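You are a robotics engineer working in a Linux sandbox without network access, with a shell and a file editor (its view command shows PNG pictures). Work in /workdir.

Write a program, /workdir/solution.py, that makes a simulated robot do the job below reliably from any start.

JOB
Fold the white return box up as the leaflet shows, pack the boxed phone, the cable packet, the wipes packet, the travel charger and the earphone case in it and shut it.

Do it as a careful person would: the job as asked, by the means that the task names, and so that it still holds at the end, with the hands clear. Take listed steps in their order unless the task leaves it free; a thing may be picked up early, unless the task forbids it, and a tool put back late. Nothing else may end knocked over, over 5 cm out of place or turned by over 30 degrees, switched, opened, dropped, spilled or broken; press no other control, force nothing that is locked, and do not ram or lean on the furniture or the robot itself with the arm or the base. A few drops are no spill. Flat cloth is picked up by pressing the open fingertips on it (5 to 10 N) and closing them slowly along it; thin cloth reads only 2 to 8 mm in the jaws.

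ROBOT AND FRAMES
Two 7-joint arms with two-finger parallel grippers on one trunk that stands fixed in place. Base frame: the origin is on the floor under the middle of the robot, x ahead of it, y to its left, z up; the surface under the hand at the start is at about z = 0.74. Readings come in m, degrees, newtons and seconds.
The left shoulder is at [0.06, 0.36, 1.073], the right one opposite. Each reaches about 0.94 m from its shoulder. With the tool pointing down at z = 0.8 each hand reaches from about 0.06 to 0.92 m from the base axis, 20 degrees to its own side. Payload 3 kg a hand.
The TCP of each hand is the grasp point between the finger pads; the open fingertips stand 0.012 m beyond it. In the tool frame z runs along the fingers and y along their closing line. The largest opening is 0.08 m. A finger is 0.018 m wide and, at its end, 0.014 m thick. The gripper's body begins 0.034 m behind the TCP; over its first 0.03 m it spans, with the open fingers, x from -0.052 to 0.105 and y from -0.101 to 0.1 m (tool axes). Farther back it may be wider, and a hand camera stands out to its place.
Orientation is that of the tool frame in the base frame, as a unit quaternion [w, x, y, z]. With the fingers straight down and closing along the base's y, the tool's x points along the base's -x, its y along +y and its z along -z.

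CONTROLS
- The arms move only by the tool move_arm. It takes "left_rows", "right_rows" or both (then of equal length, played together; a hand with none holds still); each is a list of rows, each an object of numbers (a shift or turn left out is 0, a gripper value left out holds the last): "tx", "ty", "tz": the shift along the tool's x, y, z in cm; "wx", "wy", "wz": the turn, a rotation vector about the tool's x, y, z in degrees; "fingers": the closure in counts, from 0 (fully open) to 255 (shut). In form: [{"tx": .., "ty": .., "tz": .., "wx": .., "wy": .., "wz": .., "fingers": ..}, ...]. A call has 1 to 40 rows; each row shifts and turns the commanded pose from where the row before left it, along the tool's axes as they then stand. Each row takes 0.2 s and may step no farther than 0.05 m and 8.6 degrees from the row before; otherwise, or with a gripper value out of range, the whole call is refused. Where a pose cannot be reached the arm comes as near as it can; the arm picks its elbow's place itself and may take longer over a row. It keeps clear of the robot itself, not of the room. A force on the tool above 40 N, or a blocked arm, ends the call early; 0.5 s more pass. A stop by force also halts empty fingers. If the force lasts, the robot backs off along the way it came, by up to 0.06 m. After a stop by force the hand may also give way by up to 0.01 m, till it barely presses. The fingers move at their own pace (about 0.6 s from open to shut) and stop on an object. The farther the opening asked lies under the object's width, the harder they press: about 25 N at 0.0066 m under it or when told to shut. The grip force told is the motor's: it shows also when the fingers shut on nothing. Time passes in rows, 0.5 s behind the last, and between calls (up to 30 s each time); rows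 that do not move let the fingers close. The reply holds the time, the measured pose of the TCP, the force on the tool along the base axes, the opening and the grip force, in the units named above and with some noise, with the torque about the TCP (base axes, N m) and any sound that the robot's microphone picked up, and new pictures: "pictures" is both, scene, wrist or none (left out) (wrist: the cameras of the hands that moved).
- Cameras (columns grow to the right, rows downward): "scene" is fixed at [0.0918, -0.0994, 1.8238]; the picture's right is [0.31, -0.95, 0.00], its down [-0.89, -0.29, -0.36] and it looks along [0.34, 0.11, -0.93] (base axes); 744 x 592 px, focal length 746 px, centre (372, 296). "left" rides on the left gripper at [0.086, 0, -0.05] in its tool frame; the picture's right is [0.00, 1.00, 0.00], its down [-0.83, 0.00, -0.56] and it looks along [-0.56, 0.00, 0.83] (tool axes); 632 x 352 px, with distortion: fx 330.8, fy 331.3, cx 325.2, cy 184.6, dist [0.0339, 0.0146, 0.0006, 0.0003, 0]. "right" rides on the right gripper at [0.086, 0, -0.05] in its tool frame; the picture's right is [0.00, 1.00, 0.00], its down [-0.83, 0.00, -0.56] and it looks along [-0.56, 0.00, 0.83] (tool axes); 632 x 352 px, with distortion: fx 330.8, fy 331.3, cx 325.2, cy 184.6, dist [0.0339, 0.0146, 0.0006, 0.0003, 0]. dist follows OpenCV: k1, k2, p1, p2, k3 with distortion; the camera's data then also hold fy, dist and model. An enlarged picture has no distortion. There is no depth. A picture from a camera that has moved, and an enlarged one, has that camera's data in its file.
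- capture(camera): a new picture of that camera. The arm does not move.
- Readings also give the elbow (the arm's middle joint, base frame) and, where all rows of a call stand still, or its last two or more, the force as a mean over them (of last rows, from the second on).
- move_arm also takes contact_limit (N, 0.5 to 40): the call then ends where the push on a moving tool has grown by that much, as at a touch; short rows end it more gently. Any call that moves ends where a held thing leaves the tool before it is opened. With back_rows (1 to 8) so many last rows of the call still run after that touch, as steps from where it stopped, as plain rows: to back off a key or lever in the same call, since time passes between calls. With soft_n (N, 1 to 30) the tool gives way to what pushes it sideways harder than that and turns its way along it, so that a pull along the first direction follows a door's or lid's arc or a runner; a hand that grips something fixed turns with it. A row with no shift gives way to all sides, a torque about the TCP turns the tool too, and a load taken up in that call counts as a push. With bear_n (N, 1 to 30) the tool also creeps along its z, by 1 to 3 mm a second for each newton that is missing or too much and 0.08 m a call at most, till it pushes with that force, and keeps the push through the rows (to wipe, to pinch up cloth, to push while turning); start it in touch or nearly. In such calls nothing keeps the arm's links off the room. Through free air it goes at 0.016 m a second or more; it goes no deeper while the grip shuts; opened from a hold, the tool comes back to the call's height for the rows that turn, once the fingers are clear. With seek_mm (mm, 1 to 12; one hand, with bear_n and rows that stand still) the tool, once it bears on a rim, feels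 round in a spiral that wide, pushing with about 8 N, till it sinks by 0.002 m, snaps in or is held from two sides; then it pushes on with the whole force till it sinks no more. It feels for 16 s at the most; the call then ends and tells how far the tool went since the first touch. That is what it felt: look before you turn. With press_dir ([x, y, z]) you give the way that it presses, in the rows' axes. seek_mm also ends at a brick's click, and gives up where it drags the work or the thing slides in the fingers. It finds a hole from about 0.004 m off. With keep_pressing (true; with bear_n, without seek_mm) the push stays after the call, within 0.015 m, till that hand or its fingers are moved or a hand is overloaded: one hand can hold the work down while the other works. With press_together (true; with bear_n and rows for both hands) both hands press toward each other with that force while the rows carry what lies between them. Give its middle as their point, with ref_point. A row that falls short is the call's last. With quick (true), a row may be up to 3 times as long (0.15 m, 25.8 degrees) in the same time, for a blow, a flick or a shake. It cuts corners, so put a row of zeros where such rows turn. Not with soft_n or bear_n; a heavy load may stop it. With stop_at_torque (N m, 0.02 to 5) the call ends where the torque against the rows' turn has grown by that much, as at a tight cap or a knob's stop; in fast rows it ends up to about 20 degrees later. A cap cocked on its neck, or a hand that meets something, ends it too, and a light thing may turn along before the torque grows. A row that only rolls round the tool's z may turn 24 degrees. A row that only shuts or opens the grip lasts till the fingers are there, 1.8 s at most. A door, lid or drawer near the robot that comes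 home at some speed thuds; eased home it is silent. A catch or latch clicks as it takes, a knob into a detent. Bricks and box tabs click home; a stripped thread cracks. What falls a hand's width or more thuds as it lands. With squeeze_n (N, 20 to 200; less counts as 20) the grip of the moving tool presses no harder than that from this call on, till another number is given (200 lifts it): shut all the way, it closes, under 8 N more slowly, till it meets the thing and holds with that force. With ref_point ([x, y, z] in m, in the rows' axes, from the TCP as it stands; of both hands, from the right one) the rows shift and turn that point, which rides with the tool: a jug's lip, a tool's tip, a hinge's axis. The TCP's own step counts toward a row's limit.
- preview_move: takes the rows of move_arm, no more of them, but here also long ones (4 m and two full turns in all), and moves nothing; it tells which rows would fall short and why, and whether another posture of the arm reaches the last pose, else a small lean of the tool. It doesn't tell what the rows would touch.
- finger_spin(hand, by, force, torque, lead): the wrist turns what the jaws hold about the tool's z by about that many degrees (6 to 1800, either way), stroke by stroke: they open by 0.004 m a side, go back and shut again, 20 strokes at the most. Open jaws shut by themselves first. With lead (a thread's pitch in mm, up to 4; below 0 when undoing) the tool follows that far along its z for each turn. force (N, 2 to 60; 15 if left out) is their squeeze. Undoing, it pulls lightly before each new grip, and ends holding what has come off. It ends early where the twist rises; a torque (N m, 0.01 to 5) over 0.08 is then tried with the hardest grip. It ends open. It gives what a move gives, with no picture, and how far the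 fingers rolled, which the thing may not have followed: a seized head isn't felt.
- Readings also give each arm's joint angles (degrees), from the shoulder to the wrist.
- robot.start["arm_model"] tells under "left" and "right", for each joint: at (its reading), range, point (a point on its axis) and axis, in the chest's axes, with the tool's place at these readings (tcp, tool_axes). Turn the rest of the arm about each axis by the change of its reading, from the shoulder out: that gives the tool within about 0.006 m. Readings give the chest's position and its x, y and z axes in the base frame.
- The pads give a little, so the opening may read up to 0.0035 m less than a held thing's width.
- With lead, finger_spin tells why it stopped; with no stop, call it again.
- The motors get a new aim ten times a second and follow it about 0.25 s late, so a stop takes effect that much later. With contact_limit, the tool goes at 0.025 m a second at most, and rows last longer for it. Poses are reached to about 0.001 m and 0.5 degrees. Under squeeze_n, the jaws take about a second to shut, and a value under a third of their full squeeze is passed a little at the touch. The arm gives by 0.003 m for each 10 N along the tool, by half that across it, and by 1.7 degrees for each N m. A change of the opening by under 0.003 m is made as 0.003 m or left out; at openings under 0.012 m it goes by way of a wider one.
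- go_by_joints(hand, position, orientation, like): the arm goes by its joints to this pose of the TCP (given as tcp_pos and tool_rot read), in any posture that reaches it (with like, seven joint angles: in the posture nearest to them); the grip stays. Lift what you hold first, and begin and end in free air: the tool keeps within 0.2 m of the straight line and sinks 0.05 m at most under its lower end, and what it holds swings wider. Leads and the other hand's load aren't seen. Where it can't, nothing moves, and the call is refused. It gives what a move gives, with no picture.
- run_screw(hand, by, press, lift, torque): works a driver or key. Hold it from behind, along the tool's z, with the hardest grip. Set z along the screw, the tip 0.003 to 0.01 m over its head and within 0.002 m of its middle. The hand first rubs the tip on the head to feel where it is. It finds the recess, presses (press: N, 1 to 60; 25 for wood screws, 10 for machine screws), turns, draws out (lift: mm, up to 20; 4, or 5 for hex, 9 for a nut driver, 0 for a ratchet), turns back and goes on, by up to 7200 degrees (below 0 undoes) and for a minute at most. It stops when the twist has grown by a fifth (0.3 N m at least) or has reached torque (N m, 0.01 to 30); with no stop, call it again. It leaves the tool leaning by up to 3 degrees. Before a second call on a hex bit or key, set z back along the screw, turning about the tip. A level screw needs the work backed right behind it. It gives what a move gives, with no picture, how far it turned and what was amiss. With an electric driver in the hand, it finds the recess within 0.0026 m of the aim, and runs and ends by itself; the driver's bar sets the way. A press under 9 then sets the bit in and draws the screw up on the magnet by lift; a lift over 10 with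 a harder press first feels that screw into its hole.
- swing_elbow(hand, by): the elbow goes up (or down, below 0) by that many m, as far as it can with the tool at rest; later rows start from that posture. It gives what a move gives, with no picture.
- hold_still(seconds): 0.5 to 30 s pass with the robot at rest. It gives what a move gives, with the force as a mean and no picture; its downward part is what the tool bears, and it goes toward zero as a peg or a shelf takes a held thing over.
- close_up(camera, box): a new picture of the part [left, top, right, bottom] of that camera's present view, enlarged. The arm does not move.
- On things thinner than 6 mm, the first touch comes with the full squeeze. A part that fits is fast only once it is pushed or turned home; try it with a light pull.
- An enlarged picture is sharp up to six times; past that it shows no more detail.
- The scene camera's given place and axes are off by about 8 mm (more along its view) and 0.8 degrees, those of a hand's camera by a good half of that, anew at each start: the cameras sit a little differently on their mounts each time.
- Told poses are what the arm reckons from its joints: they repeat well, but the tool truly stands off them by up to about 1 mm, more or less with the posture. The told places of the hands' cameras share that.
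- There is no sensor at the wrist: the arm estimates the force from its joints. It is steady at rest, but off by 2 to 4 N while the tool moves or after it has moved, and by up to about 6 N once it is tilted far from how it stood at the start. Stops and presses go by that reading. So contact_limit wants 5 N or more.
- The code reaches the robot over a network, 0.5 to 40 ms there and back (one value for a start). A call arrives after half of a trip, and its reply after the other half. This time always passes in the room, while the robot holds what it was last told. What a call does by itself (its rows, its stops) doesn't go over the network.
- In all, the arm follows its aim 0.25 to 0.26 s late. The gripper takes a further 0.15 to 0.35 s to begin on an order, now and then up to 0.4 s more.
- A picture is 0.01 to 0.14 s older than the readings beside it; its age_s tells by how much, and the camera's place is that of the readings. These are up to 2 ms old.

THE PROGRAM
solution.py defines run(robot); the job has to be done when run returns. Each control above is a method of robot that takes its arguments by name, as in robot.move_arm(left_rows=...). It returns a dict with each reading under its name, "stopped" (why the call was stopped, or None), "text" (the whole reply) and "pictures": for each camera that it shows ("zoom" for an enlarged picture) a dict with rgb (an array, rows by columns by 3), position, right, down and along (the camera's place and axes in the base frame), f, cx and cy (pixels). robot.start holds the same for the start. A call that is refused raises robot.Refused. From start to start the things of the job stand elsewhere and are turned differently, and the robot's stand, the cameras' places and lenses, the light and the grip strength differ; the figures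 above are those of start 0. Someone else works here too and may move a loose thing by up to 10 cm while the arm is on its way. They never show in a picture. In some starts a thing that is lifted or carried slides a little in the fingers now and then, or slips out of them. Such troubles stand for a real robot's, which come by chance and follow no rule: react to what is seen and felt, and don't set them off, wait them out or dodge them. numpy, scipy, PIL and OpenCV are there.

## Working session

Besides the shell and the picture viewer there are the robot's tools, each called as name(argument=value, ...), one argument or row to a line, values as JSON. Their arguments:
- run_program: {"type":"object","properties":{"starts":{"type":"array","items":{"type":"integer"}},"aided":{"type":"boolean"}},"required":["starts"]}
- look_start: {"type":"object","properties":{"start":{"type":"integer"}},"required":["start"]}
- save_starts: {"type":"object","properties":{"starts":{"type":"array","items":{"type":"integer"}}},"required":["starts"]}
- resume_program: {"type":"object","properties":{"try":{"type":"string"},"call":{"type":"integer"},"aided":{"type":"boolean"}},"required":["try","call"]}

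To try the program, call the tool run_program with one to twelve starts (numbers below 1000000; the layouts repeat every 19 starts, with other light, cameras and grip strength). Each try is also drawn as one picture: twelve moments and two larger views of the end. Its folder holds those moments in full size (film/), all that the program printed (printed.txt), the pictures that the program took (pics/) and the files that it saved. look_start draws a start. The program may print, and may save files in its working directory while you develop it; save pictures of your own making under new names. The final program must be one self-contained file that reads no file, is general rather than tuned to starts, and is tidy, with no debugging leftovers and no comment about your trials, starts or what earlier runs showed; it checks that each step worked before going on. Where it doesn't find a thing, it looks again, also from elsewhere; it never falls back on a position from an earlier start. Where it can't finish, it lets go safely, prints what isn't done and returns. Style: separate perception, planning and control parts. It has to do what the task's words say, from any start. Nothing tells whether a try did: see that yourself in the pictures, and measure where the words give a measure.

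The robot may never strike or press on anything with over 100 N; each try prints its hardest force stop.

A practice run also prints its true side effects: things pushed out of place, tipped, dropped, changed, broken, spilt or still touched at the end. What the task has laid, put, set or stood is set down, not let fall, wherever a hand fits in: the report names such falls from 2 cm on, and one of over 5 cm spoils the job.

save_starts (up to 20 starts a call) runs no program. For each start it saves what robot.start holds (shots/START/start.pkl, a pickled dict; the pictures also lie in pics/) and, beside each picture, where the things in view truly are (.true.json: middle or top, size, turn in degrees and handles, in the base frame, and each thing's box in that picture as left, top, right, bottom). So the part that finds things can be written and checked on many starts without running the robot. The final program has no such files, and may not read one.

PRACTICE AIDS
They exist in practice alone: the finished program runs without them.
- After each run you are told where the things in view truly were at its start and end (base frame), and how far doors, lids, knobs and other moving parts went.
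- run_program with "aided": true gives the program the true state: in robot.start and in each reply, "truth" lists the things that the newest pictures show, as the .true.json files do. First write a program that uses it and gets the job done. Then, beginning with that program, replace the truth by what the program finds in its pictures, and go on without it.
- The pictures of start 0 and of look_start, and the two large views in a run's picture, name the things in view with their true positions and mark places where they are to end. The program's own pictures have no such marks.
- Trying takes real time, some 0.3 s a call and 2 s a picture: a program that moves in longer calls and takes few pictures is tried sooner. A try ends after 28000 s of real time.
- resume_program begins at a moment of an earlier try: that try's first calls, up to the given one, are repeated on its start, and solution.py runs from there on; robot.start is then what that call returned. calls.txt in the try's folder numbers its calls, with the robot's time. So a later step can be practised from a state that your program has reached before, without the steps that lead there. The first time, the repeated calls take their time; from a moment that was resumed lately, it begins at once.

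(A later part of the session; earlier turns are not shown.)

```bash
cd /workdir/dev/src; cat 4_plan.py
```

```text
# ======================================================================================
# Planning: ways for the arms
# ======================================================================================

TIGHT = -0.012  # the least margin that the arms may still move with
OUTLOOKS = [(0.45, 0.33, 1.15, 0), (0.36, 0.25, 1.2, 10), (0.33, 0.3, 1.1, 0), (0.42, 0.2, 1.25, 0)]


def outlook(hand, number=0):
    """A pose high over the hand's own side of the table, to look from and to wait in."""
    x, y, z, lean = OUTLOOKS[number]
    return Pose(vec(x, SIDE[hand] * y, z), tool(-X, X, lean), OPEN)


def heading(hand, axes):
    """Tool axes as a turn about the vertical, within the range that the hand's wrist covers, and the rest."""
    across = np.cross(axes[:, 2], -UP)
    upright = from_rotvec(across / max(np.linalg.norm(across), 1e-9) * np.degrees(np.arccos(min(1, -axes[2, 2])))) @ axes
    middle = 180 - 80 * SIDE[hand]
    angle = middle + wrap(np.degrees(np.arctan2(upright[1, 0], upright[0, 0])) - middle)
    return angle, turn(UP, -angle) @ axes


def interpolate(hand, start, poses, step=0.04):
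    """The way through these poses in steps that each make one row."""
    rows = []
    for pose in poses:
        end = Pose(*(old if new is None else new for old, new in zip(start[:2], pose)), pose.opening)
        (first, rest), (last, new_rest) = heading(hand, start.axes), heading(hand, end.axes)
        tilt = to_rotvec(rest.T @ new_rest)
        count = max(np.linalg.norm(end.position - start.position) / step, np.hypot(np.linalg.norm(tilt), last - first) / 8)
        for share in np.linspace(0, 1, max(1, int(np.ceil(count - 1e-6))) + 1)[1:]:
            rows.append(Pose(start.position + (end.position - start.position) * share,
                             turn(UP, first + (last - first) * share) @ rest @ from_rotvec(tilt * share), end.opening))
        start = end
    return rows


Choice = namedtuple('Choice', 'poses swing margin')


class Planner:
    """Finds postures and ways that keep the arms off the wall, the leaflet and each other."""

    def __init__(self, room):
        self.room = room

    def margin(self, posture, other=None):
        """The room to spare, below 0 where there is too little; a degree at a joint counts as 2 mm."""
        if posture is None:
            return -np.inf
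        balls = posture.balls()
        margins = [(posture.play() - 8) * 2 * MM, (balls[:, 1] - BALL_RADII).min() - self.room.right - 0.008,
                   (self.room.leaflet_gap(balls) - BALL_RADII).min()]
        if other is not None:
            gaps = np.linalg.norm(balls[:, None] - other.balls(), axis=2) - BALL_RADII[:, None] - BALL_RADII
            margins.append((gaps - np.where(np.outer(BALL_LINKS == 6, BALL_LINKS == 6), 0.01, 0.024)).min())
        return min(margins)

    def follow(self, posture, rows, other=None, enough=-0.03):
        """The least margin on the way through these rows; it is not followed below `enough`."""
        least, last = np.inf, None
        for row in rows:
            if last and row is not rows[-1] and (np.abs(row.position - last.position).max() < 0.012
                                                 and np.abs(row.axes - last.axes).max() < 0.06):
                continue
            posture, last = posture.toward(row), row
            least = min(least, self.margin(posture, other))
            if least < enough:
                break
        return least

    def swings(self, posture, pose, other):
        """Chains of postures that lead from this one, with the tool at rest at `pose`, as far as they are clear."""
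        least, chains = min(0, self.margin(posture, other)) - 4 * MM, [[posture]]
        for sign in (1, -1):
            chain, onward = [posture], sign * posture.self_motion()
            while len(chain) < 20:
                motion = chain[-1].self_motion()
                onward = motion * np.sign(motion @ onward)
                chain = chain + [Posture(posture.hand, chain[-1].joints + 12 * onward).toward(pose)]
                if self.margin(chain[-1], other) < least:
                    break
                chains.append(chain)
        return chains

    def choose(self, posture, ways, other, twist, leeway=10):
        """One of the ways, which all begin at the posture's pose, and the swing that gets the arm ready for it.

        The first clear choice is taken; swings that end near `twist` come first, and none at all within `leeway`.
        """
        rows = [interpolate(posture.hand, poses[0], poses) for poses in ways]
        needed, best = min(0, self.margin(posture, other) - 2 * MM) * (len(ways) > 1), Choice(None, None, -0.05)
        for chain in sorted(self.swings(posture, ways[0][0], other),
                            key=lambda chain: abs(chain[-1].twist - twist) + len(chain) / 2 - leeway * (len(chain) == 1)):
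            for poses, steps in zip(ways, rows):
                margin = self.follow(chain[-1], steps, other, best.margin + MM)
                if margin >= needed:
                    return Choice(poses, chain, max(margin, 0))
                if margin > best.margin + MM:
                    best = Choice(poses, chain, margin)
        return best

    def room_for(self, hand, poses, other=None):
        """The margin that the arm could keep through these poses."""
        posture = Posture.solve(hand, poses[0])
        return self.choose(posture, [poses], other, 0).margin if posture else -np.inf

    def detours(self, start, end):
        """Ways from one pose to another: straight, and round the leaflet's foot."""
        x = min(start.position[0], end.position[0], self.room.leaflet.x - 0.16)
        return [[start, end], [start, *(pose.shifted(X * (x - pose.position[0])) for pose in (start, end)), end]]


# ======================================================================================
# Planning: the folds, in the box frame
# ======================================================================================

BACK_HINGE = vec(0, 81.5, 1.5) * MM
WALL, LID = 53 * MM, 153.5 * MM


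def way(angle):
    """The unit vector that rises from +y by this angle."""
    return vec(0, *cos_sin(angle))


def touching(point, axes, edge=(0, 0), opening=None):
    """The pose that puts a spot of the fingertips, given by its tool x and y, on a point."""
    return Pose(point - axes @ vec(*edge, TIP), axes, opening)


def pressing(point, axes):
    """The pose that puts the lowest line of the open fingertips on a point."""
    corners = Pose(np.zeros(3), axes, OPEN).tip_corners()
    return Pose(point - corners[corners[:, 2] < corners[:, 2].min() + 1e-4].mean(0), axes, OPEN)


class Edge(namedtuple('Edge', 'hinge out width camera')):
    """A panel as a hand meets it: a point of its hinge, its way out and width, and where the camera faces."""

    def pad(self, reach, height, lean=2.5, opening=OPEN):
        """The pose with the end of the outer finger's pad that far from the hinge and that high."""
        axes = tool(self.camera, self.out, lean)
        side = np.sign(axes[:, 1] @ self.out)
        return touching(self.hinge + self.out * reach + UP * height, axes, (0, side * opening / 2), opening)

    def lift(self, slack, squeeze, table, top):
        """The arc that raises the panel by friction, pressing `squeeze` into its edge at first, and the way back."""
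        def arc(angle, press, low, lean=2.5):
            c, s = cos_sin(angle)
            return self.pad(slack + (self.width - press) * c, table + (self.width - press) * s - low, lean)

        angles = list(np.degrees(vec(0, 4, 8, 13, 18) * MM / self.width))
        angles += list(np.linspace(angles[-1], top, 6)[1:])
        up = [arc(a, squeeze * (1 - ramp(a, 20, 55)), (2.5 + 4 * ramp(a, 0, 45)) * MM, 2.5 + 12 * ramp(a, 15, 60))
              for a in angles]
        back = [arc(a, -gap * MM, 6 * MM) for a, gap in ((top - 12, 0), (top / 2, 3), (top / 3, 7))]
        return up + [STILL] * 5 + back

    def behind(self, angle):
        """Reach and height of a fingertip that pushes the panel to this angle from outside."""
        c, s = cos_sin(angle)
        if angle <= 90:
            return self.width * c + 1.5 * MM, max(self.width * s - 9.5 * MM, 3 * MM)
        arm = self.width - 11 * MM
        return arm * c + 1.5 * MM * s, 1.5 * MM + arm * s - 1.5 * MM * c

    def bend(self, angle):
        """The pose that pushes the panel to this angle with a pad, or with the fingers' side if they face that way."""
        reach, height = self.behind(angle)
        if self.camera @ self.out < 0.5:
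            return self.pad(reach, height, 0)
        return touching(self.hinge + self.out * reach + UP * height, tool(self.camera), (-HALF_FINGER, 0), 0.04)


class Hold(namedtuple('Hold', 'y z camera lean force twist')):
    """Where and how hard the open fingertips press the box down; the hand leans toward its camera's side."""

    def pose(self, rise=0.0):
        """The pose at the spot; `rise` swings the spot up about the back hinge."""
        point = BACK_HINGE + turn(X, rise) @ (vec(0, self.y, self.z) - BACK_HINGE)
        return pressing(point, tool(self.camera, self.camera, self.lean))


ON_FLOOR = Hold(0, BOARD, Y, 25, 27, 55)
ON_REAR_FLOOR = Hold(0.04, BOARD, Y, 25, 27, 55)
ON_LID = Hold(0.165, BOARD, Y, 15, 27, 40)
ON_LID_ROOT = Hold(0.139, BOARD, -Y, 25, 27, 55)
ON_WALL = Hold(-0.078, 0.057, -Y, 0, 30, 45)
ON_WALL_LEANING = Hold(-0.08, 0.056, -Y, 35, 25, 30)


def side_edge(k, y):
    return Edge(vec(k * 0.1015, y, 0), k * X, WALL, -Y)


def wing_edge(k, y):
    return Edge(vec(k * 0.097, y, 0), k * X, 0.0455, Y)


def flap_edge(camera):
    return Edge(vec(0, 0.288, 0), Y, 0.045, camera)


def inner_edge(camera):
    return Edge(vec(0, -0.138, 0), -Y, 0.055, camera)


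def ear_paths(k, end, start=-15, top=153):
    """Fold an ear in with the inner finger while the outer one backs the side wall: way in, last pose, way out."""
    opening, height, wall = 0.054, 0.02, 0.1025

    def contact(angle, arm):
        c, s = cos_sin(angle)
        return wall - arm * s + 1.5 * MM * c, 0.078 + arm * c + 1.5 * MM * s + HALF_FINGER

    def push(angle):
        x, y = contact(angle, 0.036 + 0.008 * ramp(angle, 0, 60))
        axes = tool(end * Y, k * X, 11 * (1 - ramp(angle, 60, 100)))
        point = vec(k * (x + FINGER_THICKNESS * (1 - ramp(angle, 80, 100))), end * y, height)
        width = opening - 0.034 * (1 - ramp(angle, 0, 50))
        return touching(point, axes, (0, -np.sign(axes[0, 1] * k) * width / 2), width)

    x, y = contact(top, 0.044)
    last = Pose(vec(k * (x + wall + MM) / 2, end * y, height + TIP), tool(end * Y), opening)
    first = push(start).shifted(k * X * 0.008)
    way_in = [first.at_height(0.085), first] + [push(angle) for angle in np.linspace(start + 10, 115, 11)] + [last]
    way_out = [push(angle) for angle in np.linspace(115, 70, 4)] + [Pose(push(70).position + UP * 0.06, last.axes)]
    return way_in, last.opened(wall + MM - x), way_out


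def front_paths(near):
    """Stand the lifted inner wall up and close in on it; then carry the front wall upright by it, and back a little."""
    edge = inner_edge(near)

    def stand(angle, opening=OPEN):
        c, s = cos_sin(angle)
        return edge.pad(edge.width * c + 1.5 * MM, max(edge.width * s - 0.017, 2 * MM), opening=opening)

    def carry(angle):
        c, s = cos_sin(angle)
        return Pose(vec(0, -0.0815 - 0.0575 * c, 0.055 * s + 0.036 + TIP), tool(near))

    way_in = [edge.pad(edge.width + 6 * MM, 2 * MM)] + [stand(angle) for angle in np.linspace(10, 85, 8)]
    way_in += [STILL] * 2 + [stand(85, opening) for opening in np.linspace(0.07, 0.02, 6)] + [carry(0).opened(0.012)]
    return way_in, [carry(angle) for angle in np.linspace(0, 88, 12)], [carry(75), carry(60)]


def roll_path(near):
    """Push the front wall upright and roll the inner wall over the ears, until both stand between the fingers."""
    def finger(y, z, opening):
        return touching(vec(0, y - opening / 2, z), tool(near), opening=opening)

    def raised(angle, back=0.0):
        c, s = cos_sin(angle)
        return finger(-0.097 - 0.1115 * c - 1.5 * MM * s - back, max(0.1115 * s - 0.0145, 0.014), 0)

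    def rolled(angle, wall, top, opening):
        _, y, z = (vec(0, -0.0815, 0.0015) + WALL * way(180 - wall) + 6.5 * MM * way(180 - wall - top)
                   + 1.5 * MM * way(180 - angle))
        c, s = cos_sin(angle)
        if angle <= 90:
            arm = 0.036 + 0.007 * angle / 90
            return finger(y + arm * s - FINGER_THICKNESS, z + arm * c, opening)
        arm = 0.0295 + 0.0115 * ramp(angle, 90, 140)
        return finger(y + arm * s, z + arm * c, opening)

    stations = [(15, 72, 10, 20), (30, 80, 10, 44), (45, 85, 10, 44), (60, 87, 10, 44), (70, 88, 15, 44),
                (80, 88, 15, 44), (90, 88, 15, 44), (100, 88, 20, 44), (110, 88, 25, 44), (120, 88, 30, 44),
                (130, 88, 40, 40), (140, 88, 50, 34), (150, 88, 60, 28), (165, 89, 70, 20)]
    path = [raised(35, 6 * MM).at_height(0.142), raised(35, 6 * MM)] + [raised(angle) for angle in np.linspace(35, 75, 5)]
    for i, (angle, wall, top, opening) in enumerate(stations):
        path += [rolled(angle, wall, top, opening * MM)] + [STILL] * (2 if i in (3, 6, 9, 11, 13) else 0)
    return path + [finger(-0.0783, 0.016, 0)]


def lid_point(back, lid, along):
    """The point of the lid's outer face that lies this far from its hinge, at these folds."""
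    return BACK_HINGE + WALL * way(back) + along * way(back + lid) + 1.5 * MM * way(back + lid - 90)


def stand_path(box, top):
    """Get the fingers' side under the lid's far end and swing it up about the back hinge, to this angle."""
    root = lid_point(box.fold('back'), box.fold('lid'), LID)
    slope = box.fold('back') + box.fold('lid') + box.fold('flap')
    end = (root if slope > 60 else root + 0.0445 * way(slope)) - BACK_HINGE
    radius, first = np.linalg.norm(end), np.degrees(np.arctan2(end[2], end[1]))

    def arc(angle, inward=0.0):
        lean = 18 - 6 * ramp(angle, 30, 70)
        point = BACK_HINGE + (radius - inward) * way(angle)
        below = min(0.022, point[2] - 0.009)
        return touching(point - below * way(90 - lean), tool(Y, Y, lean), (-HALF_FINGER, 0), 0.06)

    start = arc(first).shifted(Y * 0.018)
    rise = [arc(angle, 4 * MM * (1 - ramp(angle, 20, 50))) for angle in np.linspace(first + 3, top, 16)]
    return [start.at_height(start.position[2] + 0.08), start, arc(first), arc(first, 4 * MM)] + rise


def crease_path(folds):
    """Push the lid with the fingers' side through these pairs of back and lid folds."""
    return [touching(lid_point(back, lid, 0.132), tool(Y, Y, 12), (-HALF_FINGER, 0)) for back, lid in folds]


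def on_lid(near, back, lid, along, lean, inner=False):
    """The open hand astride the back wall, its leading fingertip on the lid by its outer or inner edge."""
    axes = tool(near, Y, lean)
    half = OPEN / 2 + (0 if inner else FINGER_THICKNESS)
    return touching(lid_point(back, lid, along), axes, (0, -np.sign(axes[1, 1]) * half), OPEN)


def caliper(near, lid):
    """One fingertip holds the lid at this fold while the other finger backs the back wall."""
    c, s = cos_sin(lid)
    return on_lid(near, 90, lid, (OPEN * cos_sin(97 - lid)[0] - 2 * MM + 1.5 * MM * c) / s, 97 - lid, inner=True)


def on_flap(lid, flap):
    """The front hand's fingertips against the flap's outer face."""
    root = BACK_HINGE + WALL * UP + LID * way(90 + lid)
    point = root + (0.032 - 0.005 * ramp(lid, 60, 75)) * way(90 + lid + flap) + 1.5 * MM * way(lid + flap)
    return touching(point, tool(-Y, -Y, 35), (-HALF_FINGER, 0), 0.06)


# ======================================================================================
# Planning: the work place, and where the things are taken and put
# ======================================================================================

BLANK = np.array([(99, -196), (155, -138), (155, 138), (143, 264), (81, 333),
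                  (-81, 333), (-143, 264), (-155, 138), (-155, -138), (-99, -196)]) @ np.eye(2, 3) * MM

# Where a thing goes: the jaws close over its length (0) or width (1), along the box's x or y, `offset` from its middle.
Slot = namedtuple('Slot', 'x y span closing offset')
SLOTS = {'wipes packet': Slot(-20 * MM, -37 * MM, 1, X, 0),
         'earphone case': Slot(-68.5 * MM, -15.5 * MM, 0, Y, 0),
         'travel charger': Slot(71 * MM, 21 * MM, 0, Y, 0),
         'cable packet': Slot(48.5 * MM, -25.5 * MM, 1, Y, -10 * MM),
         'boxed phone': Slot(-22 * MM, 43 * MM, 1, Y, 0)}
GRIP_HEIGHT = 8.5 * MM  # of the fingertips over a thing's foot


def slot_frame(name, frame):
    """A packed thing's frame, for the box at `frame`; it may as well lie turned by 180 degrees."""
    slot = SLOTS[name]
    yaw = 90 * ((slot.closing @ Y > 0.5) == (slot.span == 0))
    return Frame(*frame.to_base(vec(slot.x, slot.y, 0))[:2], frame.yaw + yaw)


def work_frame(room, now):
    """Where to fold: square between the hands, with room for them before the leaflet.

    The near panels' edges either lie well on the table or stand well over its edge.
    """
    yaw = 180 * round(now.yaw / 180)
    y = -0.035 * np.sign(cos_sin(yaw)[0])
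    hand = vec(0, y, TABLE_Z + 0.045) + np.outer(np.linspace(-0.15, 0.15, 9), Y)
    xs = [x for x in np.arange(room.near + 0.168, 0.61, 0.003) if room.leaflet_gap(hand + X * (x + 0.255)).min() > 0.002]
    return Frame(min(xs, key=lambda x: abs(x - max(0.53, room.near + 0.185)), default=room.near + 0.132), y, yaw)


def frames_between(start, end, count):
    return [Frame(*values) for values in np.linspace(start, (end.x, end.y, start.yaw + wrap(end.yaw - start.yaw)), count)]


def cage(k, cameras, gap):
    """Shut fingers in two opposite inner corners of the flat blank, for the front hand and the lid hand."""
    poses = []
    for corner, out, camera in zip(((k * 0.099, -0.138), (-k * 0.098, 0.281)), ((k, -1), (-k, 1)), cameras):
        axes = tool(camera)
        half = np.abs(axes @ vec(HALF_FINGER, FINGER_THICKNESS, 0))[:2]
        poses.append(touching(vec(*(corner + (half + gap) * out), MM), axes, opening=0))
    return poses


class Grip(namedtuple('Grip', 'hand pose width')):
    """How a hand holds a thing: its pose in the thing's frame, and the width between the jaws."""

    def at(self, frame, height=0.0):
        return self.pose.to_base(frame).shifted(UP * height)


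def grips(name, frame, hand, spans, offset=0.0, leans=(0,)):
    """Grips on a thing that lies at `frame`; one that leans does so toward the shoulder or away from the wall."""
    size = THINGS[name].size
    home = frame.from_base(SHOULDER * vec(1, -SIDE[hand], 1)) * vec(1, 1, 0)
    for lean, span, k in itertools.product(leans, spans, (1, -1)):
        across = (Y, X)[span]
        for toward in [unit(home), across * np.sign(across @ home), Y @ frame.axes] if lean else [X]:
            pose = Pose(across * offset, tool(k * across, toward, lean), min(OPEN, size[span] + 0.024))
            tips = pose.tip_corners()[:, 2]
            pose = pose.shifted(UP * ((3 * MM if lean else GRIP_HEIGHT) - tips.min()))
            if size[span] < OPEN - 0.015 and pose.opened(size[span] - 0.027).tip_corners()[:, 2].max() < size[2] - 4 * MM:
                yield Grip(hand, pose, size[span])


def carry_path(way_points, grip, thing, obstacles):
    """Poses along a way that hold the thing as low as it and the hand safely clear the obstacles."""
    rows = way_points[:1] + interpolate(grip.hand, way_points[0], way_points[1:], 0.025)
    under = grip.pose.position[2]
    radius = np.linalg.norm(thing.size[:2]) / 2 + np.linalg.norm(grip.pose.position[:2]) + 0.015
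    heights = []
    for row in rows:
        distance = np.linalg.norm(obstacles[:, :2] - row.position[:2], axis=1)
        heights.append(max(obstacles[distance < radius, 2].max(initial=TABLE_Z + 0.005) + under + 0.012,
                           obstacles[distance < 0.125, 2].max(initial=TABLE_Z) - 0.02))
    heights = [max(h - 0.025 * max(0, abs(i - j) - 1) for j, h in enumerate(heights)) for i in range(len(rows))]
    return [row.at_height(height).opened(None) for row, height in zip(rows, heights)]


def carry_ways(room, box, grip, thing, start, end, obstacles):
    """Ways to carry a thing, straight or past a side of the box: the low and short ones first."""
    middle = interpolate(grip.hand, start, [end], 0.02)
    middle = middle[len(middle) // 2]
    corners = [box.frame.to_base(vec(k * 0.19, y, 0)) for k in (1, -1) for y in (0.08, 0.2)]
    routes = [[start, end]] + [[start, middle._replace(position=c), end] for c in corners if room.inset(c) > 0.04]
    paths = [carry_path(route, grip, thing, obstacles) for route in routes]
    return sorted(paths, key=lambda path: sum(pose.position[2] - TABLE_Z for pose in path[:-1])
                  + 10 * max(pose.position[2] for pose in path))


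def parking_places(room, name, frame, zones):
    """Free places for a thing, clear of these polygons; those near to it and easy to reach come first."""
    places = []
    for x, y in itertools.product(np.arange(room.near, 0.8, 0.02), np.arange(room.right + 0.13, room.left, 0.02)):
        corners = THINGS[name].footprint(Frame(x, y, frame.yaw))
        if (room.inset(corners).min() > 0.02 and room.leaflet_gap(corners).min() > 0.08
                and all(polygon_gap(corners, zone) > 0.05 for zone in zones)):
            places.append(Frame(x, y, frame.yaw))
    return sorted(places, key=lambda p: np.hypot(p.x - frame.x, p.y - frame.y) + 3 * max(0, p.x - 0.65)
                  + 2 * max(0, room.right + 0.18 - p.y))
```

```bash
cd /workdir/dev/src; cat 5_arms.py 6_work.py 7_fold.py
```

```text
# ======================================================================================
# Control: the arms
# ======================================================================================

def row_between(start, end):
    shift, twist = (end.position - start.position) @ start.axes * 100, to_rotvec(start.axes.T @ end.axes)
    row = dict(zip(('tx', 'ty', 'tz', 'wx', 'wy', 'wz'), map(float, (*shift, *twist))))
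    if end.opening is not None:
        row['fingers'] = int(round(255 * (1 - np.clip(end.opening / OPEN, 0, 1))))
    return row


class Arms:
    """Moves the hands through poses in the base frame and keeps the latest readings."""

    def __init__(self, robot):
        self.robot, self.readings, self.clicks = robot, robot.start, 0
        self.aims = {hand: self.pose(hand) for hand in HANDS}
        self.adrift = set()  # hands whose aim is known only roughly, since a stop

    def call(self, control, **arguments):
        try:
            reply = getattr(self.robot, control)(**arguments)
        except self.robot.Refused as refusal:
            raise Failed('%s was refused: %s' % (control, refusal))
        self.readings = {**self.readings, **reply}
        self.clicks += reply['text'].count('click')
        return reply

    def pose(self, hand):
        axes = Rotation.from_quat(np.roll(self.readings[hand + '_tool_rot'], -1)).as_matrix()
        return Pose(vec(*self.readings[hand + '_tcp_pos']), axes, self.readings[hand + '_gripper_width'])

    def posture(self, hand):
        return Posture(hand, self.readings[hand + '_joint angles'])

    def force(self, hand):
        return vec(*self.readings[hand + '_ft_force'])

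    def picture(self, hand):
        return self.call('capture', camera=hand)['pictures'][hand]

    def wait(self, seconds):
        self.call('hold_still', seconds=seconds)

    def attempt(self, ways, step=0.04, **options):
        """Move the hands together through their poses; return why they stopped early, or None."""
        poses = {hand: interpolate(hand, self.aims[hand], ways[hand], step) for hand in ways}
        count = max(map(len, poses.values()))
        for first in range(0, count, 40):
            for hand in ways:
                part = (poses[hand] + poses[hand][-1:] * count)[first:min(count, first + 40)]
                options[hand + '_rows'] = [row_between(*pair) for pair in zip([self.aims[hand]] + part, part)]
                self.aims[hand] = part[-1].opened(None)
            reply = self.call('move_arm', **options)
            reason = reply['stopped'] or ('out of reach' if 'out of reach' in reply['text'] else None)
            if reason:
                self.aims, self.adrift = {hand: self.pose(hand).opened(None) for hand in HANDS}, set(HANDS)
                return reason
        return None

    def move(self, ways, step=0.04, **options):
        reason = self.attempt(ways, step, **options)
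        if reason:
            raise Failed('the %s hand stopped: %s' % (' or '.join(ways), reason))

    def swing(self, chain):
        """Take the arm through a chain of postures, with the tool at rest; this also makes its aim exact again."""
        hand = chain[0].hand
        aim = self.aims[hand]
        quaternion = np.roll(Rotation.from_matrix(aim.axes).as_quat(), 1)
        for posture in chain[:0:-5][::-1] or chain[:hand in self.adrift]:
            reply = self.call('go_by_joints', hand=hand, position=aim.position.tolist(),
                              orientation=quaternion.tolist(), like=posture.joints.tolist())
            if reply['stopped']:
                self.aims[hand] = self.pose(hand)
                raise Failed('the %s arm stopped: %s' % (hand, reply['stopped']))
        self.adrift.discard(hand)


# ======================================================================================
# Control: skills that all steps share
# ======================================================================================

class Worker:
    """Keeps what is known of the table, and looks, travels and holds the box down."""

    def __init__(self, robot):
        self.arms = Arms(robot)
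        self.eyes = Eyes(self.arms)
        self.room = self.planner = self.box = self.held = None
        self.things, self.packed = {}, []

    @property
    def front_hand(self):
        return 'left' if abs(wrap(self.box.frame.yaw)) > 90 else 'right'

    @property
    def lid_hand(self):
        return OTHER[self.front_hand]

    @property
    def near(self):
        """The box's x or -x, whichever points toward the robot."""
        return X * SIDE[self.front_hand]

    def insist(self, what, action, done=None, tries=3):
        """Do the action until it goes through and, if there is a test for that, until it is done."""
        for _ in range(tries):
            if done and done():
                return
            try:
                action()
                if not done:
                    return
            except Failed as failure:
                print('Trouble %s: %s.' % (what, failure))
                self.let_go()
        if not (done and done()):
            raise Failed('no success in %s' % what)

    # ---- moving ----

    def in_base(self, poses):
        return [pose.to_base(self.box.frame) for pose in poses]

    def go(self, hand, poses, **options):
        """Move through poses given in the box frame."""
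        self.arms.move({hand: self.in_base(poses)}, **options)

    def here(self, hand):
        return self.arms.pose(hand).from_base(self.box.frame)

    def felt(self, hand):
        return self.arms.force(hand) @ self.box.frame.axes

    def free_height(self):
        return self.box.points()[:, 2].max() + 0.06

    def rise(self, hand, height):
        aim, now = self.arms.aims[hand], self.arms.pose(hand)
        if aim.position[2] < height - MM:
            self.arms.move({hand: [Pose(now.position + UP * 2 * MM), Pose(now.position).at_height(height)]})

    def get_ready(self, hand, ways, twist, leeway=10):
        """Swing the elbow so that the arm stays clear along one of these ways, which is returned."""
        choice = self.planner.choose(self.arms.posture(hand), ways, self.arms.posture(OTHER[hand]), twist, leeway)
        if choice.margin < TIGHT:
            raise Failed('the %s arm has no room there' % hand)
        self.arms.swing(choice.swing)
        return choice.poses

    def travel(self, hand, poses, twist=0):
        """Go through free air to above the first of these poses, and into a posture that suits them all."""
        height = max(self.free_height(), TABLE_Z + 0.09)
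        above = poses[0].at_height(max(height, poses[0].position[2]))
        self.rise(hand, height)
        ways = self.planner.detours(self.arms.aims[hand], above)
        self.arms.move({hand: self.get_ready(hand, ways, min(twist, 25), 25)[1:]})
        self.get_ready(hand, [[above, *poses]], twist)

    def approach(self, hand, poses, twist=30):
        """Travel to above the first of these poses in the box frame."""
        self.travel(hand, self.in_base([pose for pose in poses if pose.position is not None]), twist)

    def retire(self, hand, number=0):
        if np.linalg.norm(self.arms.aims[hand].position - outlook(hand, number).position) > MM:
            self.travel(hand, [outlook(hand, number)])

    def watch(self, hand):
        """Go to where the hand's camera sees the box from the hand's own side."""
        y, camera = (-0.13, -Y) if hand == self.front_hand else (0.28, Y)
        height = max(0.16, self.box.points()[:, 2].max() - TABLE_Z + 0.06)
        self.approach(hand, [Pose(vec(0, y, height), tool(camera), OPEN)])

    def let_go(self):
        """Open both hands and take them up, clear of everything."""
        self.held = None
        for hand in HANDS:
            opening = self.arms.pose(hand).opening
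            self.arms.attempt({hand: [STILL.opened(min(OPEN, opening + 0.012))]})
            self.rise(hand, self.free_height())

    # ---- looking ----

    def notice(self, view):
        """Note where the things on the table lie, as far as this view shows them whole."""
        for name, frame in self.things.items():
            if name not in self.packed:
                seen = sight_thing(view, name, lambda place: np.linalg.norm(place - frame.origin) < 0.16)
                if seen and seen.whole > 0.9:
                    self.things[name] = seen.frame

    def look(self, hand, expected=(), move=True):
        """Find the box anew. The folds in `expected` have been worked on, and may be at any angle."""
        if move:
            self.watch(hand)
        guess, views = self.box.folded(dict(expected)), [self.eyes.view(hand)]
        ranges = {name: (-12, 124) for name in expected}
        loose = [name for name, angle in guess.folds.items() if name != 'top']
        for shift in (self.near * 0.07 + UP * 0.08, UP * 0.2, None):
            found = locate_box(views, guess, ranges, loose)
            if found:
                self.box = found
                return self.notice(views[-1])
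            if shift is not None:
                self.approach(hand, [self.here(hand).shifted(shift)])
                views.append(self.eyes.view(hand))
        raise Failed('the box is not in sight')

    # ---- holding the box down ----

    def hold(self, spot):
        """Press the box down with one hand, watched by the other, which is returned."""
        hand = self.lid_hand if spot.camera[1] > 0 else self.front_hand
        worker = OTHER[hand]
        if self.held is not spot:
            self.release()
            self.watch(worker)
        for _ in range(3):
            if self.held is spot:
                return worker
            self.approach(hand, [spot.pose()], spot.twist)
            self.look(worker, move=False)
            frame = self.box.frame
            self.press(hand, spot)
            self.look(worker, move=False)
            if np.linalg.norm(self.box.frame.origin - frame.origin) < 8 * MM:
                self.held = spot
        raise Failed('the box does not stay under the hand')

    def press(self, hand, spot):
        pose = spot.pose()
        rise = self.box.fold('back') + 10 if spot is ON_LID_ROOT else 0
        way_down = [spot.pose(angle).shifted(UP * 0.012) for angle in np.linspace(rise, 0, 1 + int(rise / 8))]
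        self.go(hand, [way_down[0].at_height(self.here(hand).position[2]), way_down[0].shifted(UP * 0.03)])
        self.go(hand, way_down + [pose.shifted(UP * 5 * MM)], contact_limit=12)
        self.go(hand, [pose.shifted(UP * MM)])
        before = self.felt(hand)
        pose = pose.shifted(-UP * 6 * MM)
        self.go(hand, [pose], step=3.5 * MM)
        push = self.felt(hand) - before
        deeper = np.clip((spot.force - push[2]) / max(push[2], 8) * 6 * MM, -3 * MM, 7 * MM)
        self.go(hand, [pose.shifted(vec(*push[:2] / 4000, -deeper))], step=3 * MM)
        if (self.felt(hand) - before)[2] < spot.force / 2:
            raise Failed('the hand does not bear on the box')

    def release(self):
        """Take the holding hand off the box and back to its own side."""
        if self.held:
            hand = self.lid_hand if self.held.camera[1] > 0 else self.front_hand
            self.held = None
            self.watch(hand)


# ======================================================================================
# Control: folding and shutting the box
# ======================================================================================

CREASE_TIME = 5  # seconds that a fold is kept over-bent, so that it springs back less


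class Folder(Worker):
    """The steps of the leaflet."""

    def fold_until(self, name, angle, spot, action, tries=4):
        """Work on a panel, with the box held down at a spot, until it rests at this angle or beyond."""
        what = 'folding the %s' % (name if isinstance(name, str) else name[0])
        self.insist(what, lambda: action(self.hold(spot)), lambda: self.box.fold(name) >= angle, tries)

    def lift(self, name, edge, spot, angle=9):
        """Raise a flat panel off the table by pressing a finger's pad against its edge."""
        def pad_end(hand):
            pose = self.here(hand)
            point = pose.position + pose.axes @ vec(0, np.sign(pose.axes[:, 1] @ edge.out) * OPEN / 2, TIP)
            return (point - edge.hinge) @ edge.out - edge.width, point[2]

        def action(hand):
            way_in = [edge.pad(edge.width + 7 * MM, z * MM) for z in (50, 20, 8, 3, 0, -1.5)]
            self.approach(hand, way_in + edge.lift(0, 0, 0, 52))
            self.go(hand, way_in[:2])
            self.go(hand, way_in[2:])
            table, before, depth = pad_end(hand)[1], self.felt(hand) @ edge.out, 2.5 * MM
            self.go(hand, [edge.pad(edge.width + d * MM, table - z * MM) for d, z in ((3, 1), (1, 1.5), (-1, 2))]
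                    + [edge.pad(edge.width - depth, table - 2.5 * MM)])
            for _ in range(4):
                slack, force = pad_end(hand)[0], self.felt(hand) @ edge.out - before
                squeeze = slack + depth
                more = (18 - force) / np.clip(force / max(squeeze, 0.5 * MM), 1800, 7000)
                if force > 11:
                    break
                depth += min(more, 3 * MM)
                self.go(hand, [edge.pad(edge.width - depth, table - 2.5 * MM)])
            arc = edge.lift(np.clip(slack, -5 * MM, 4 * MM), np.clip(squeeze + more, 2 * MM, 11 * MM), table, 52)
            self.go(hand, arc + [edge.pad(edge.width + 7 * MM, edge.width / 2 + 0.03, 0)])
            self.look(hand, {name: 20})

        self.fold_until(name, angle, spot, action)

    def bend(self, name, edge, spot, top, angle):
        """Push a raised panel over to `top` from outside, so that it springs back to `angle` or beyond."""
        def action(hand):
            start = np.clip(self.box.fold(name), 8, 70) + 2
            first = edge.bend(start).shifted(edge.out * 7 * MM)
            arc = [edge.bend(a) for a in np.linspace(start, top, 12)]
            self.approach(hand, [first] + arc)
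            self.go(hand, [first])
            self.go(hand, arc)
            self.arms.wait(CREASE_TIME)
            self.go(hand, [edge.bend(a) for a in np.linspace(top, 55, 5)] + [edge.bend(55).shifted(UP * 0.04)])
            self.look(hand, {name: angle + 4})

        self.fold_until(name, angle, spot, action)

    def fold_sides(self):
        sides = int(self.near[0]), -int(self.near[0])
        for k in sides:
            self.lift(('side', k), side_edge(k, -0.065), ON_FLOOR)
        for k in sides[::-1]:
            self.bend(('side', k), side_edge(k, 0.02), ON_LID, 151, 79)

    def fold_ears(self, end, spot):
        def action(hand):
            way_in, pinch, way_out = ear_paths(k, end, np.clip(self.box.fold(name) - 15, -15, 50))
            self.approach(hand, way_in)
            self.go(hand, way_in[:2])
            self.go(hand, way_in[2:], step=0.01)
            self.go(hand, [pinch])
            self.arms.wait(CREASE_TIME)
            self.go(hand, way_in[-1:])
            self.go(hand, way_out)
            self.look(hand, {name: 90})

        for k in int(self.near[0]), -int(self.near[0]):
            name = 'ear', k, end
            self.fold_until(name, 80, spot, action)

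    def raise_front_wall(self):
        def action(hand):
            way_in, carry, way_back = front_paths(self.near)
            self.approach(hand, way_in + carry)
            self.go(hand, [way_in[0].shifted(UP * 0.02)])
            self.go(hand, way_in)
            self.go(hand, [STILL.opened(0)], squeeze_n=30)
            self.go(hand, carry)
            self.arms.wait(3)
            self.go(hand, way_back + [STILL.opened(0.05)])
            self.box = self.box.folded({'top': 5})
            self.look(hand, {'front': 44, 'inner': 30})

        self.lift('inner', inner_edge(self.near), ON_REAR_FLOOR)
        self.fold_until('front', 30, ON_REAR_FLOOR, action)

    def lock_front_wall(self):
        """Roll the inner wall over the ears, pinch the two walls together and press until the tabs click home."""
        def action(hand):
            path, clicks = roll_path(self.near), self.arms.clicks
            self.approach(hand, path)
            self.go(hand, path[:2])
            self.go(hand, path[2:], squeeze_n=35)
            self.arms.wait(3)
            self.go(hand, [STILL.opened(0.015)] + [STILL] * 3)
            self.go(hand, [Pose(vec(0, -0.079, 0.022), None, 0.0075)] + [STILL] * 6)
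            for z in (16, 13, 11, 9, 8):
                self.go(hand, [Pose(vec(0, -0.079, z * MM))], step=2 * MM)
                self.arms.wait(1)
                if self.arms.clicks >= clicks + 2 or self.felt(hand)[2] > 33:
                    break
            self.go(hand, [STILL.opened(0.04), STILL, STILL])
            self.box = self.box.folded({'top': 85, 'inner': 95})
            self.look(hand, {'front': 90})

        self.fold_until('front', 84, ON_LID, action)

    def raise_lid(self):
        """Stand the back wall and the lid up, with the flap's raised edge as the handle."""
        def action(hand):
            path = stand_path(self.box, 92)
            self.approach(hand, path)
            self.go(hand, path)
            self.arms.wait(1)
            self.go(hand, path[:-6:-1] + [path[-5].shifted(Y * 0.12)])
            self.box = self.box.folded({'lid': 0})
            self.look(hand, {'back': 36})

        self.lift('flap', flap_edge(self.near), ON_LID_ROOT, 15)
        self.fold_until('back', 15, ON_WALL_LEANING, action)

    def fold_lid_rims(self):
        for k in int(self.near[0]), -int(self.near[0]):
            self.lift(('wing', k), wing_edge(k, 0.206), ON_LID_ROOT)
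            self.bend(('wing', k), wing_edge(k, 0.235), ON_LID_ROOT, 152, 81)
        self.bend('flap', flap_edge(Y), ON_LID_ROOT, 108, 54)

    def crease_lid(self):
        def action(hand):
            path = stand_path(self.box, 90) + crease_path((90, lid) for lid in np.linspace(5, 45, 7))
            self.approach(hand, path)
            self.go(hand, path)
            self.arms.wait(3)
            self.go(hand, crease_path([(90, 35), (90, 25), (75, 22), (60, 22), (45, 20), (30, 20)]))
            self.go(hand, [self.here(hand).shifted(vec(0, 0.04, 0.04))])
            self.look(hand, {'back': 36, 'lid': 20})

        self.fold_until('lid', 12, ON_WALL_LEANING, action)

    def tuck_lid(self):
        """Lower the lid with one hand while the other bends the flap in behind the front wall."""
        front, hand, near = self.front_hand, self.hold(ON_WALL_LEANING), self.near
        back = min(30, self.box.fold('back'))
        swing = [on_lid(near, b, 15 + b / 6, 0.135, 35) for b in np.linspace(back, 90, 8)]
        swing += [on_lid(near, 90, *values) for values in ((36, 0.12, 36), (41, 0.1, 40), (45, 0.085, 45))]
        first = on_lid(near, back, 20, 0.135, 35).shifted(vec(0, 0.015, 0))
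        self.approach(hand, [first] + swing + [caliper(near, lid) for lid in (50, 93)])
        self.go(hand, [first.shifted(UP * 0.04), first])
        self.go(hand, swing)
        self.held = None
        self.go(front, [self.here(front).shifted(by * MM) for by in (UP * 3, vec(0, -30, 8))]
                + [Pose(vec(0, -0.14, 0.11), None, 0.06)])
        self.go(hand, [caliper(near, 50).shifted(Y * 4 * MM), caliper(near, 56)], step=0.01)
        self.go(front, [on_flap(56, 55).shifted(vec(0, -0.02, 0.012)), on_flap(56, 55)])
        folds = [(56, flap) for flap in (60, 70, 80, 90, 98, 105, 105)]
        folds += [(58, 107), (60, 108), (63, 108), (66, 108), (66, 108), (69, 108), (72, 107), (75, 106), (75, 106)]
        away = [on_flap(75, 106).shifted(by * MM) for by in (vec(0, -4, 0), vec(0, -38, 10))]
        self.arms.move({front: self.in_base([on_flap(*pair) for pair in folds] + away),
                        hand: self.in_base([caliper(near, lid) for lid in [*(pair[0] for pair in folds), 77, 79]])})
        self.go(hand, [caliper(near, lid) for lid in (85, 90, 93)], step=3 * MM)
        self.arms.wait(CREASE_TIME)
        self.go(hand, [caliper(near, 93).shifted(vec(0, 3, 5) * MM)])
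        self.box = self.box.folded({'flap': 90})
        self.go(hand, [self.here(hand).at_height(0.15)])
        self.look(front, {'back': 90, 'lid': 90})

    def shut(self):
        self.crease_lid()
        self.insist('shutting the lid', self.tuck_lid, lambda: self.box.fold('back') + self.box.fold('lid') > 173)
```

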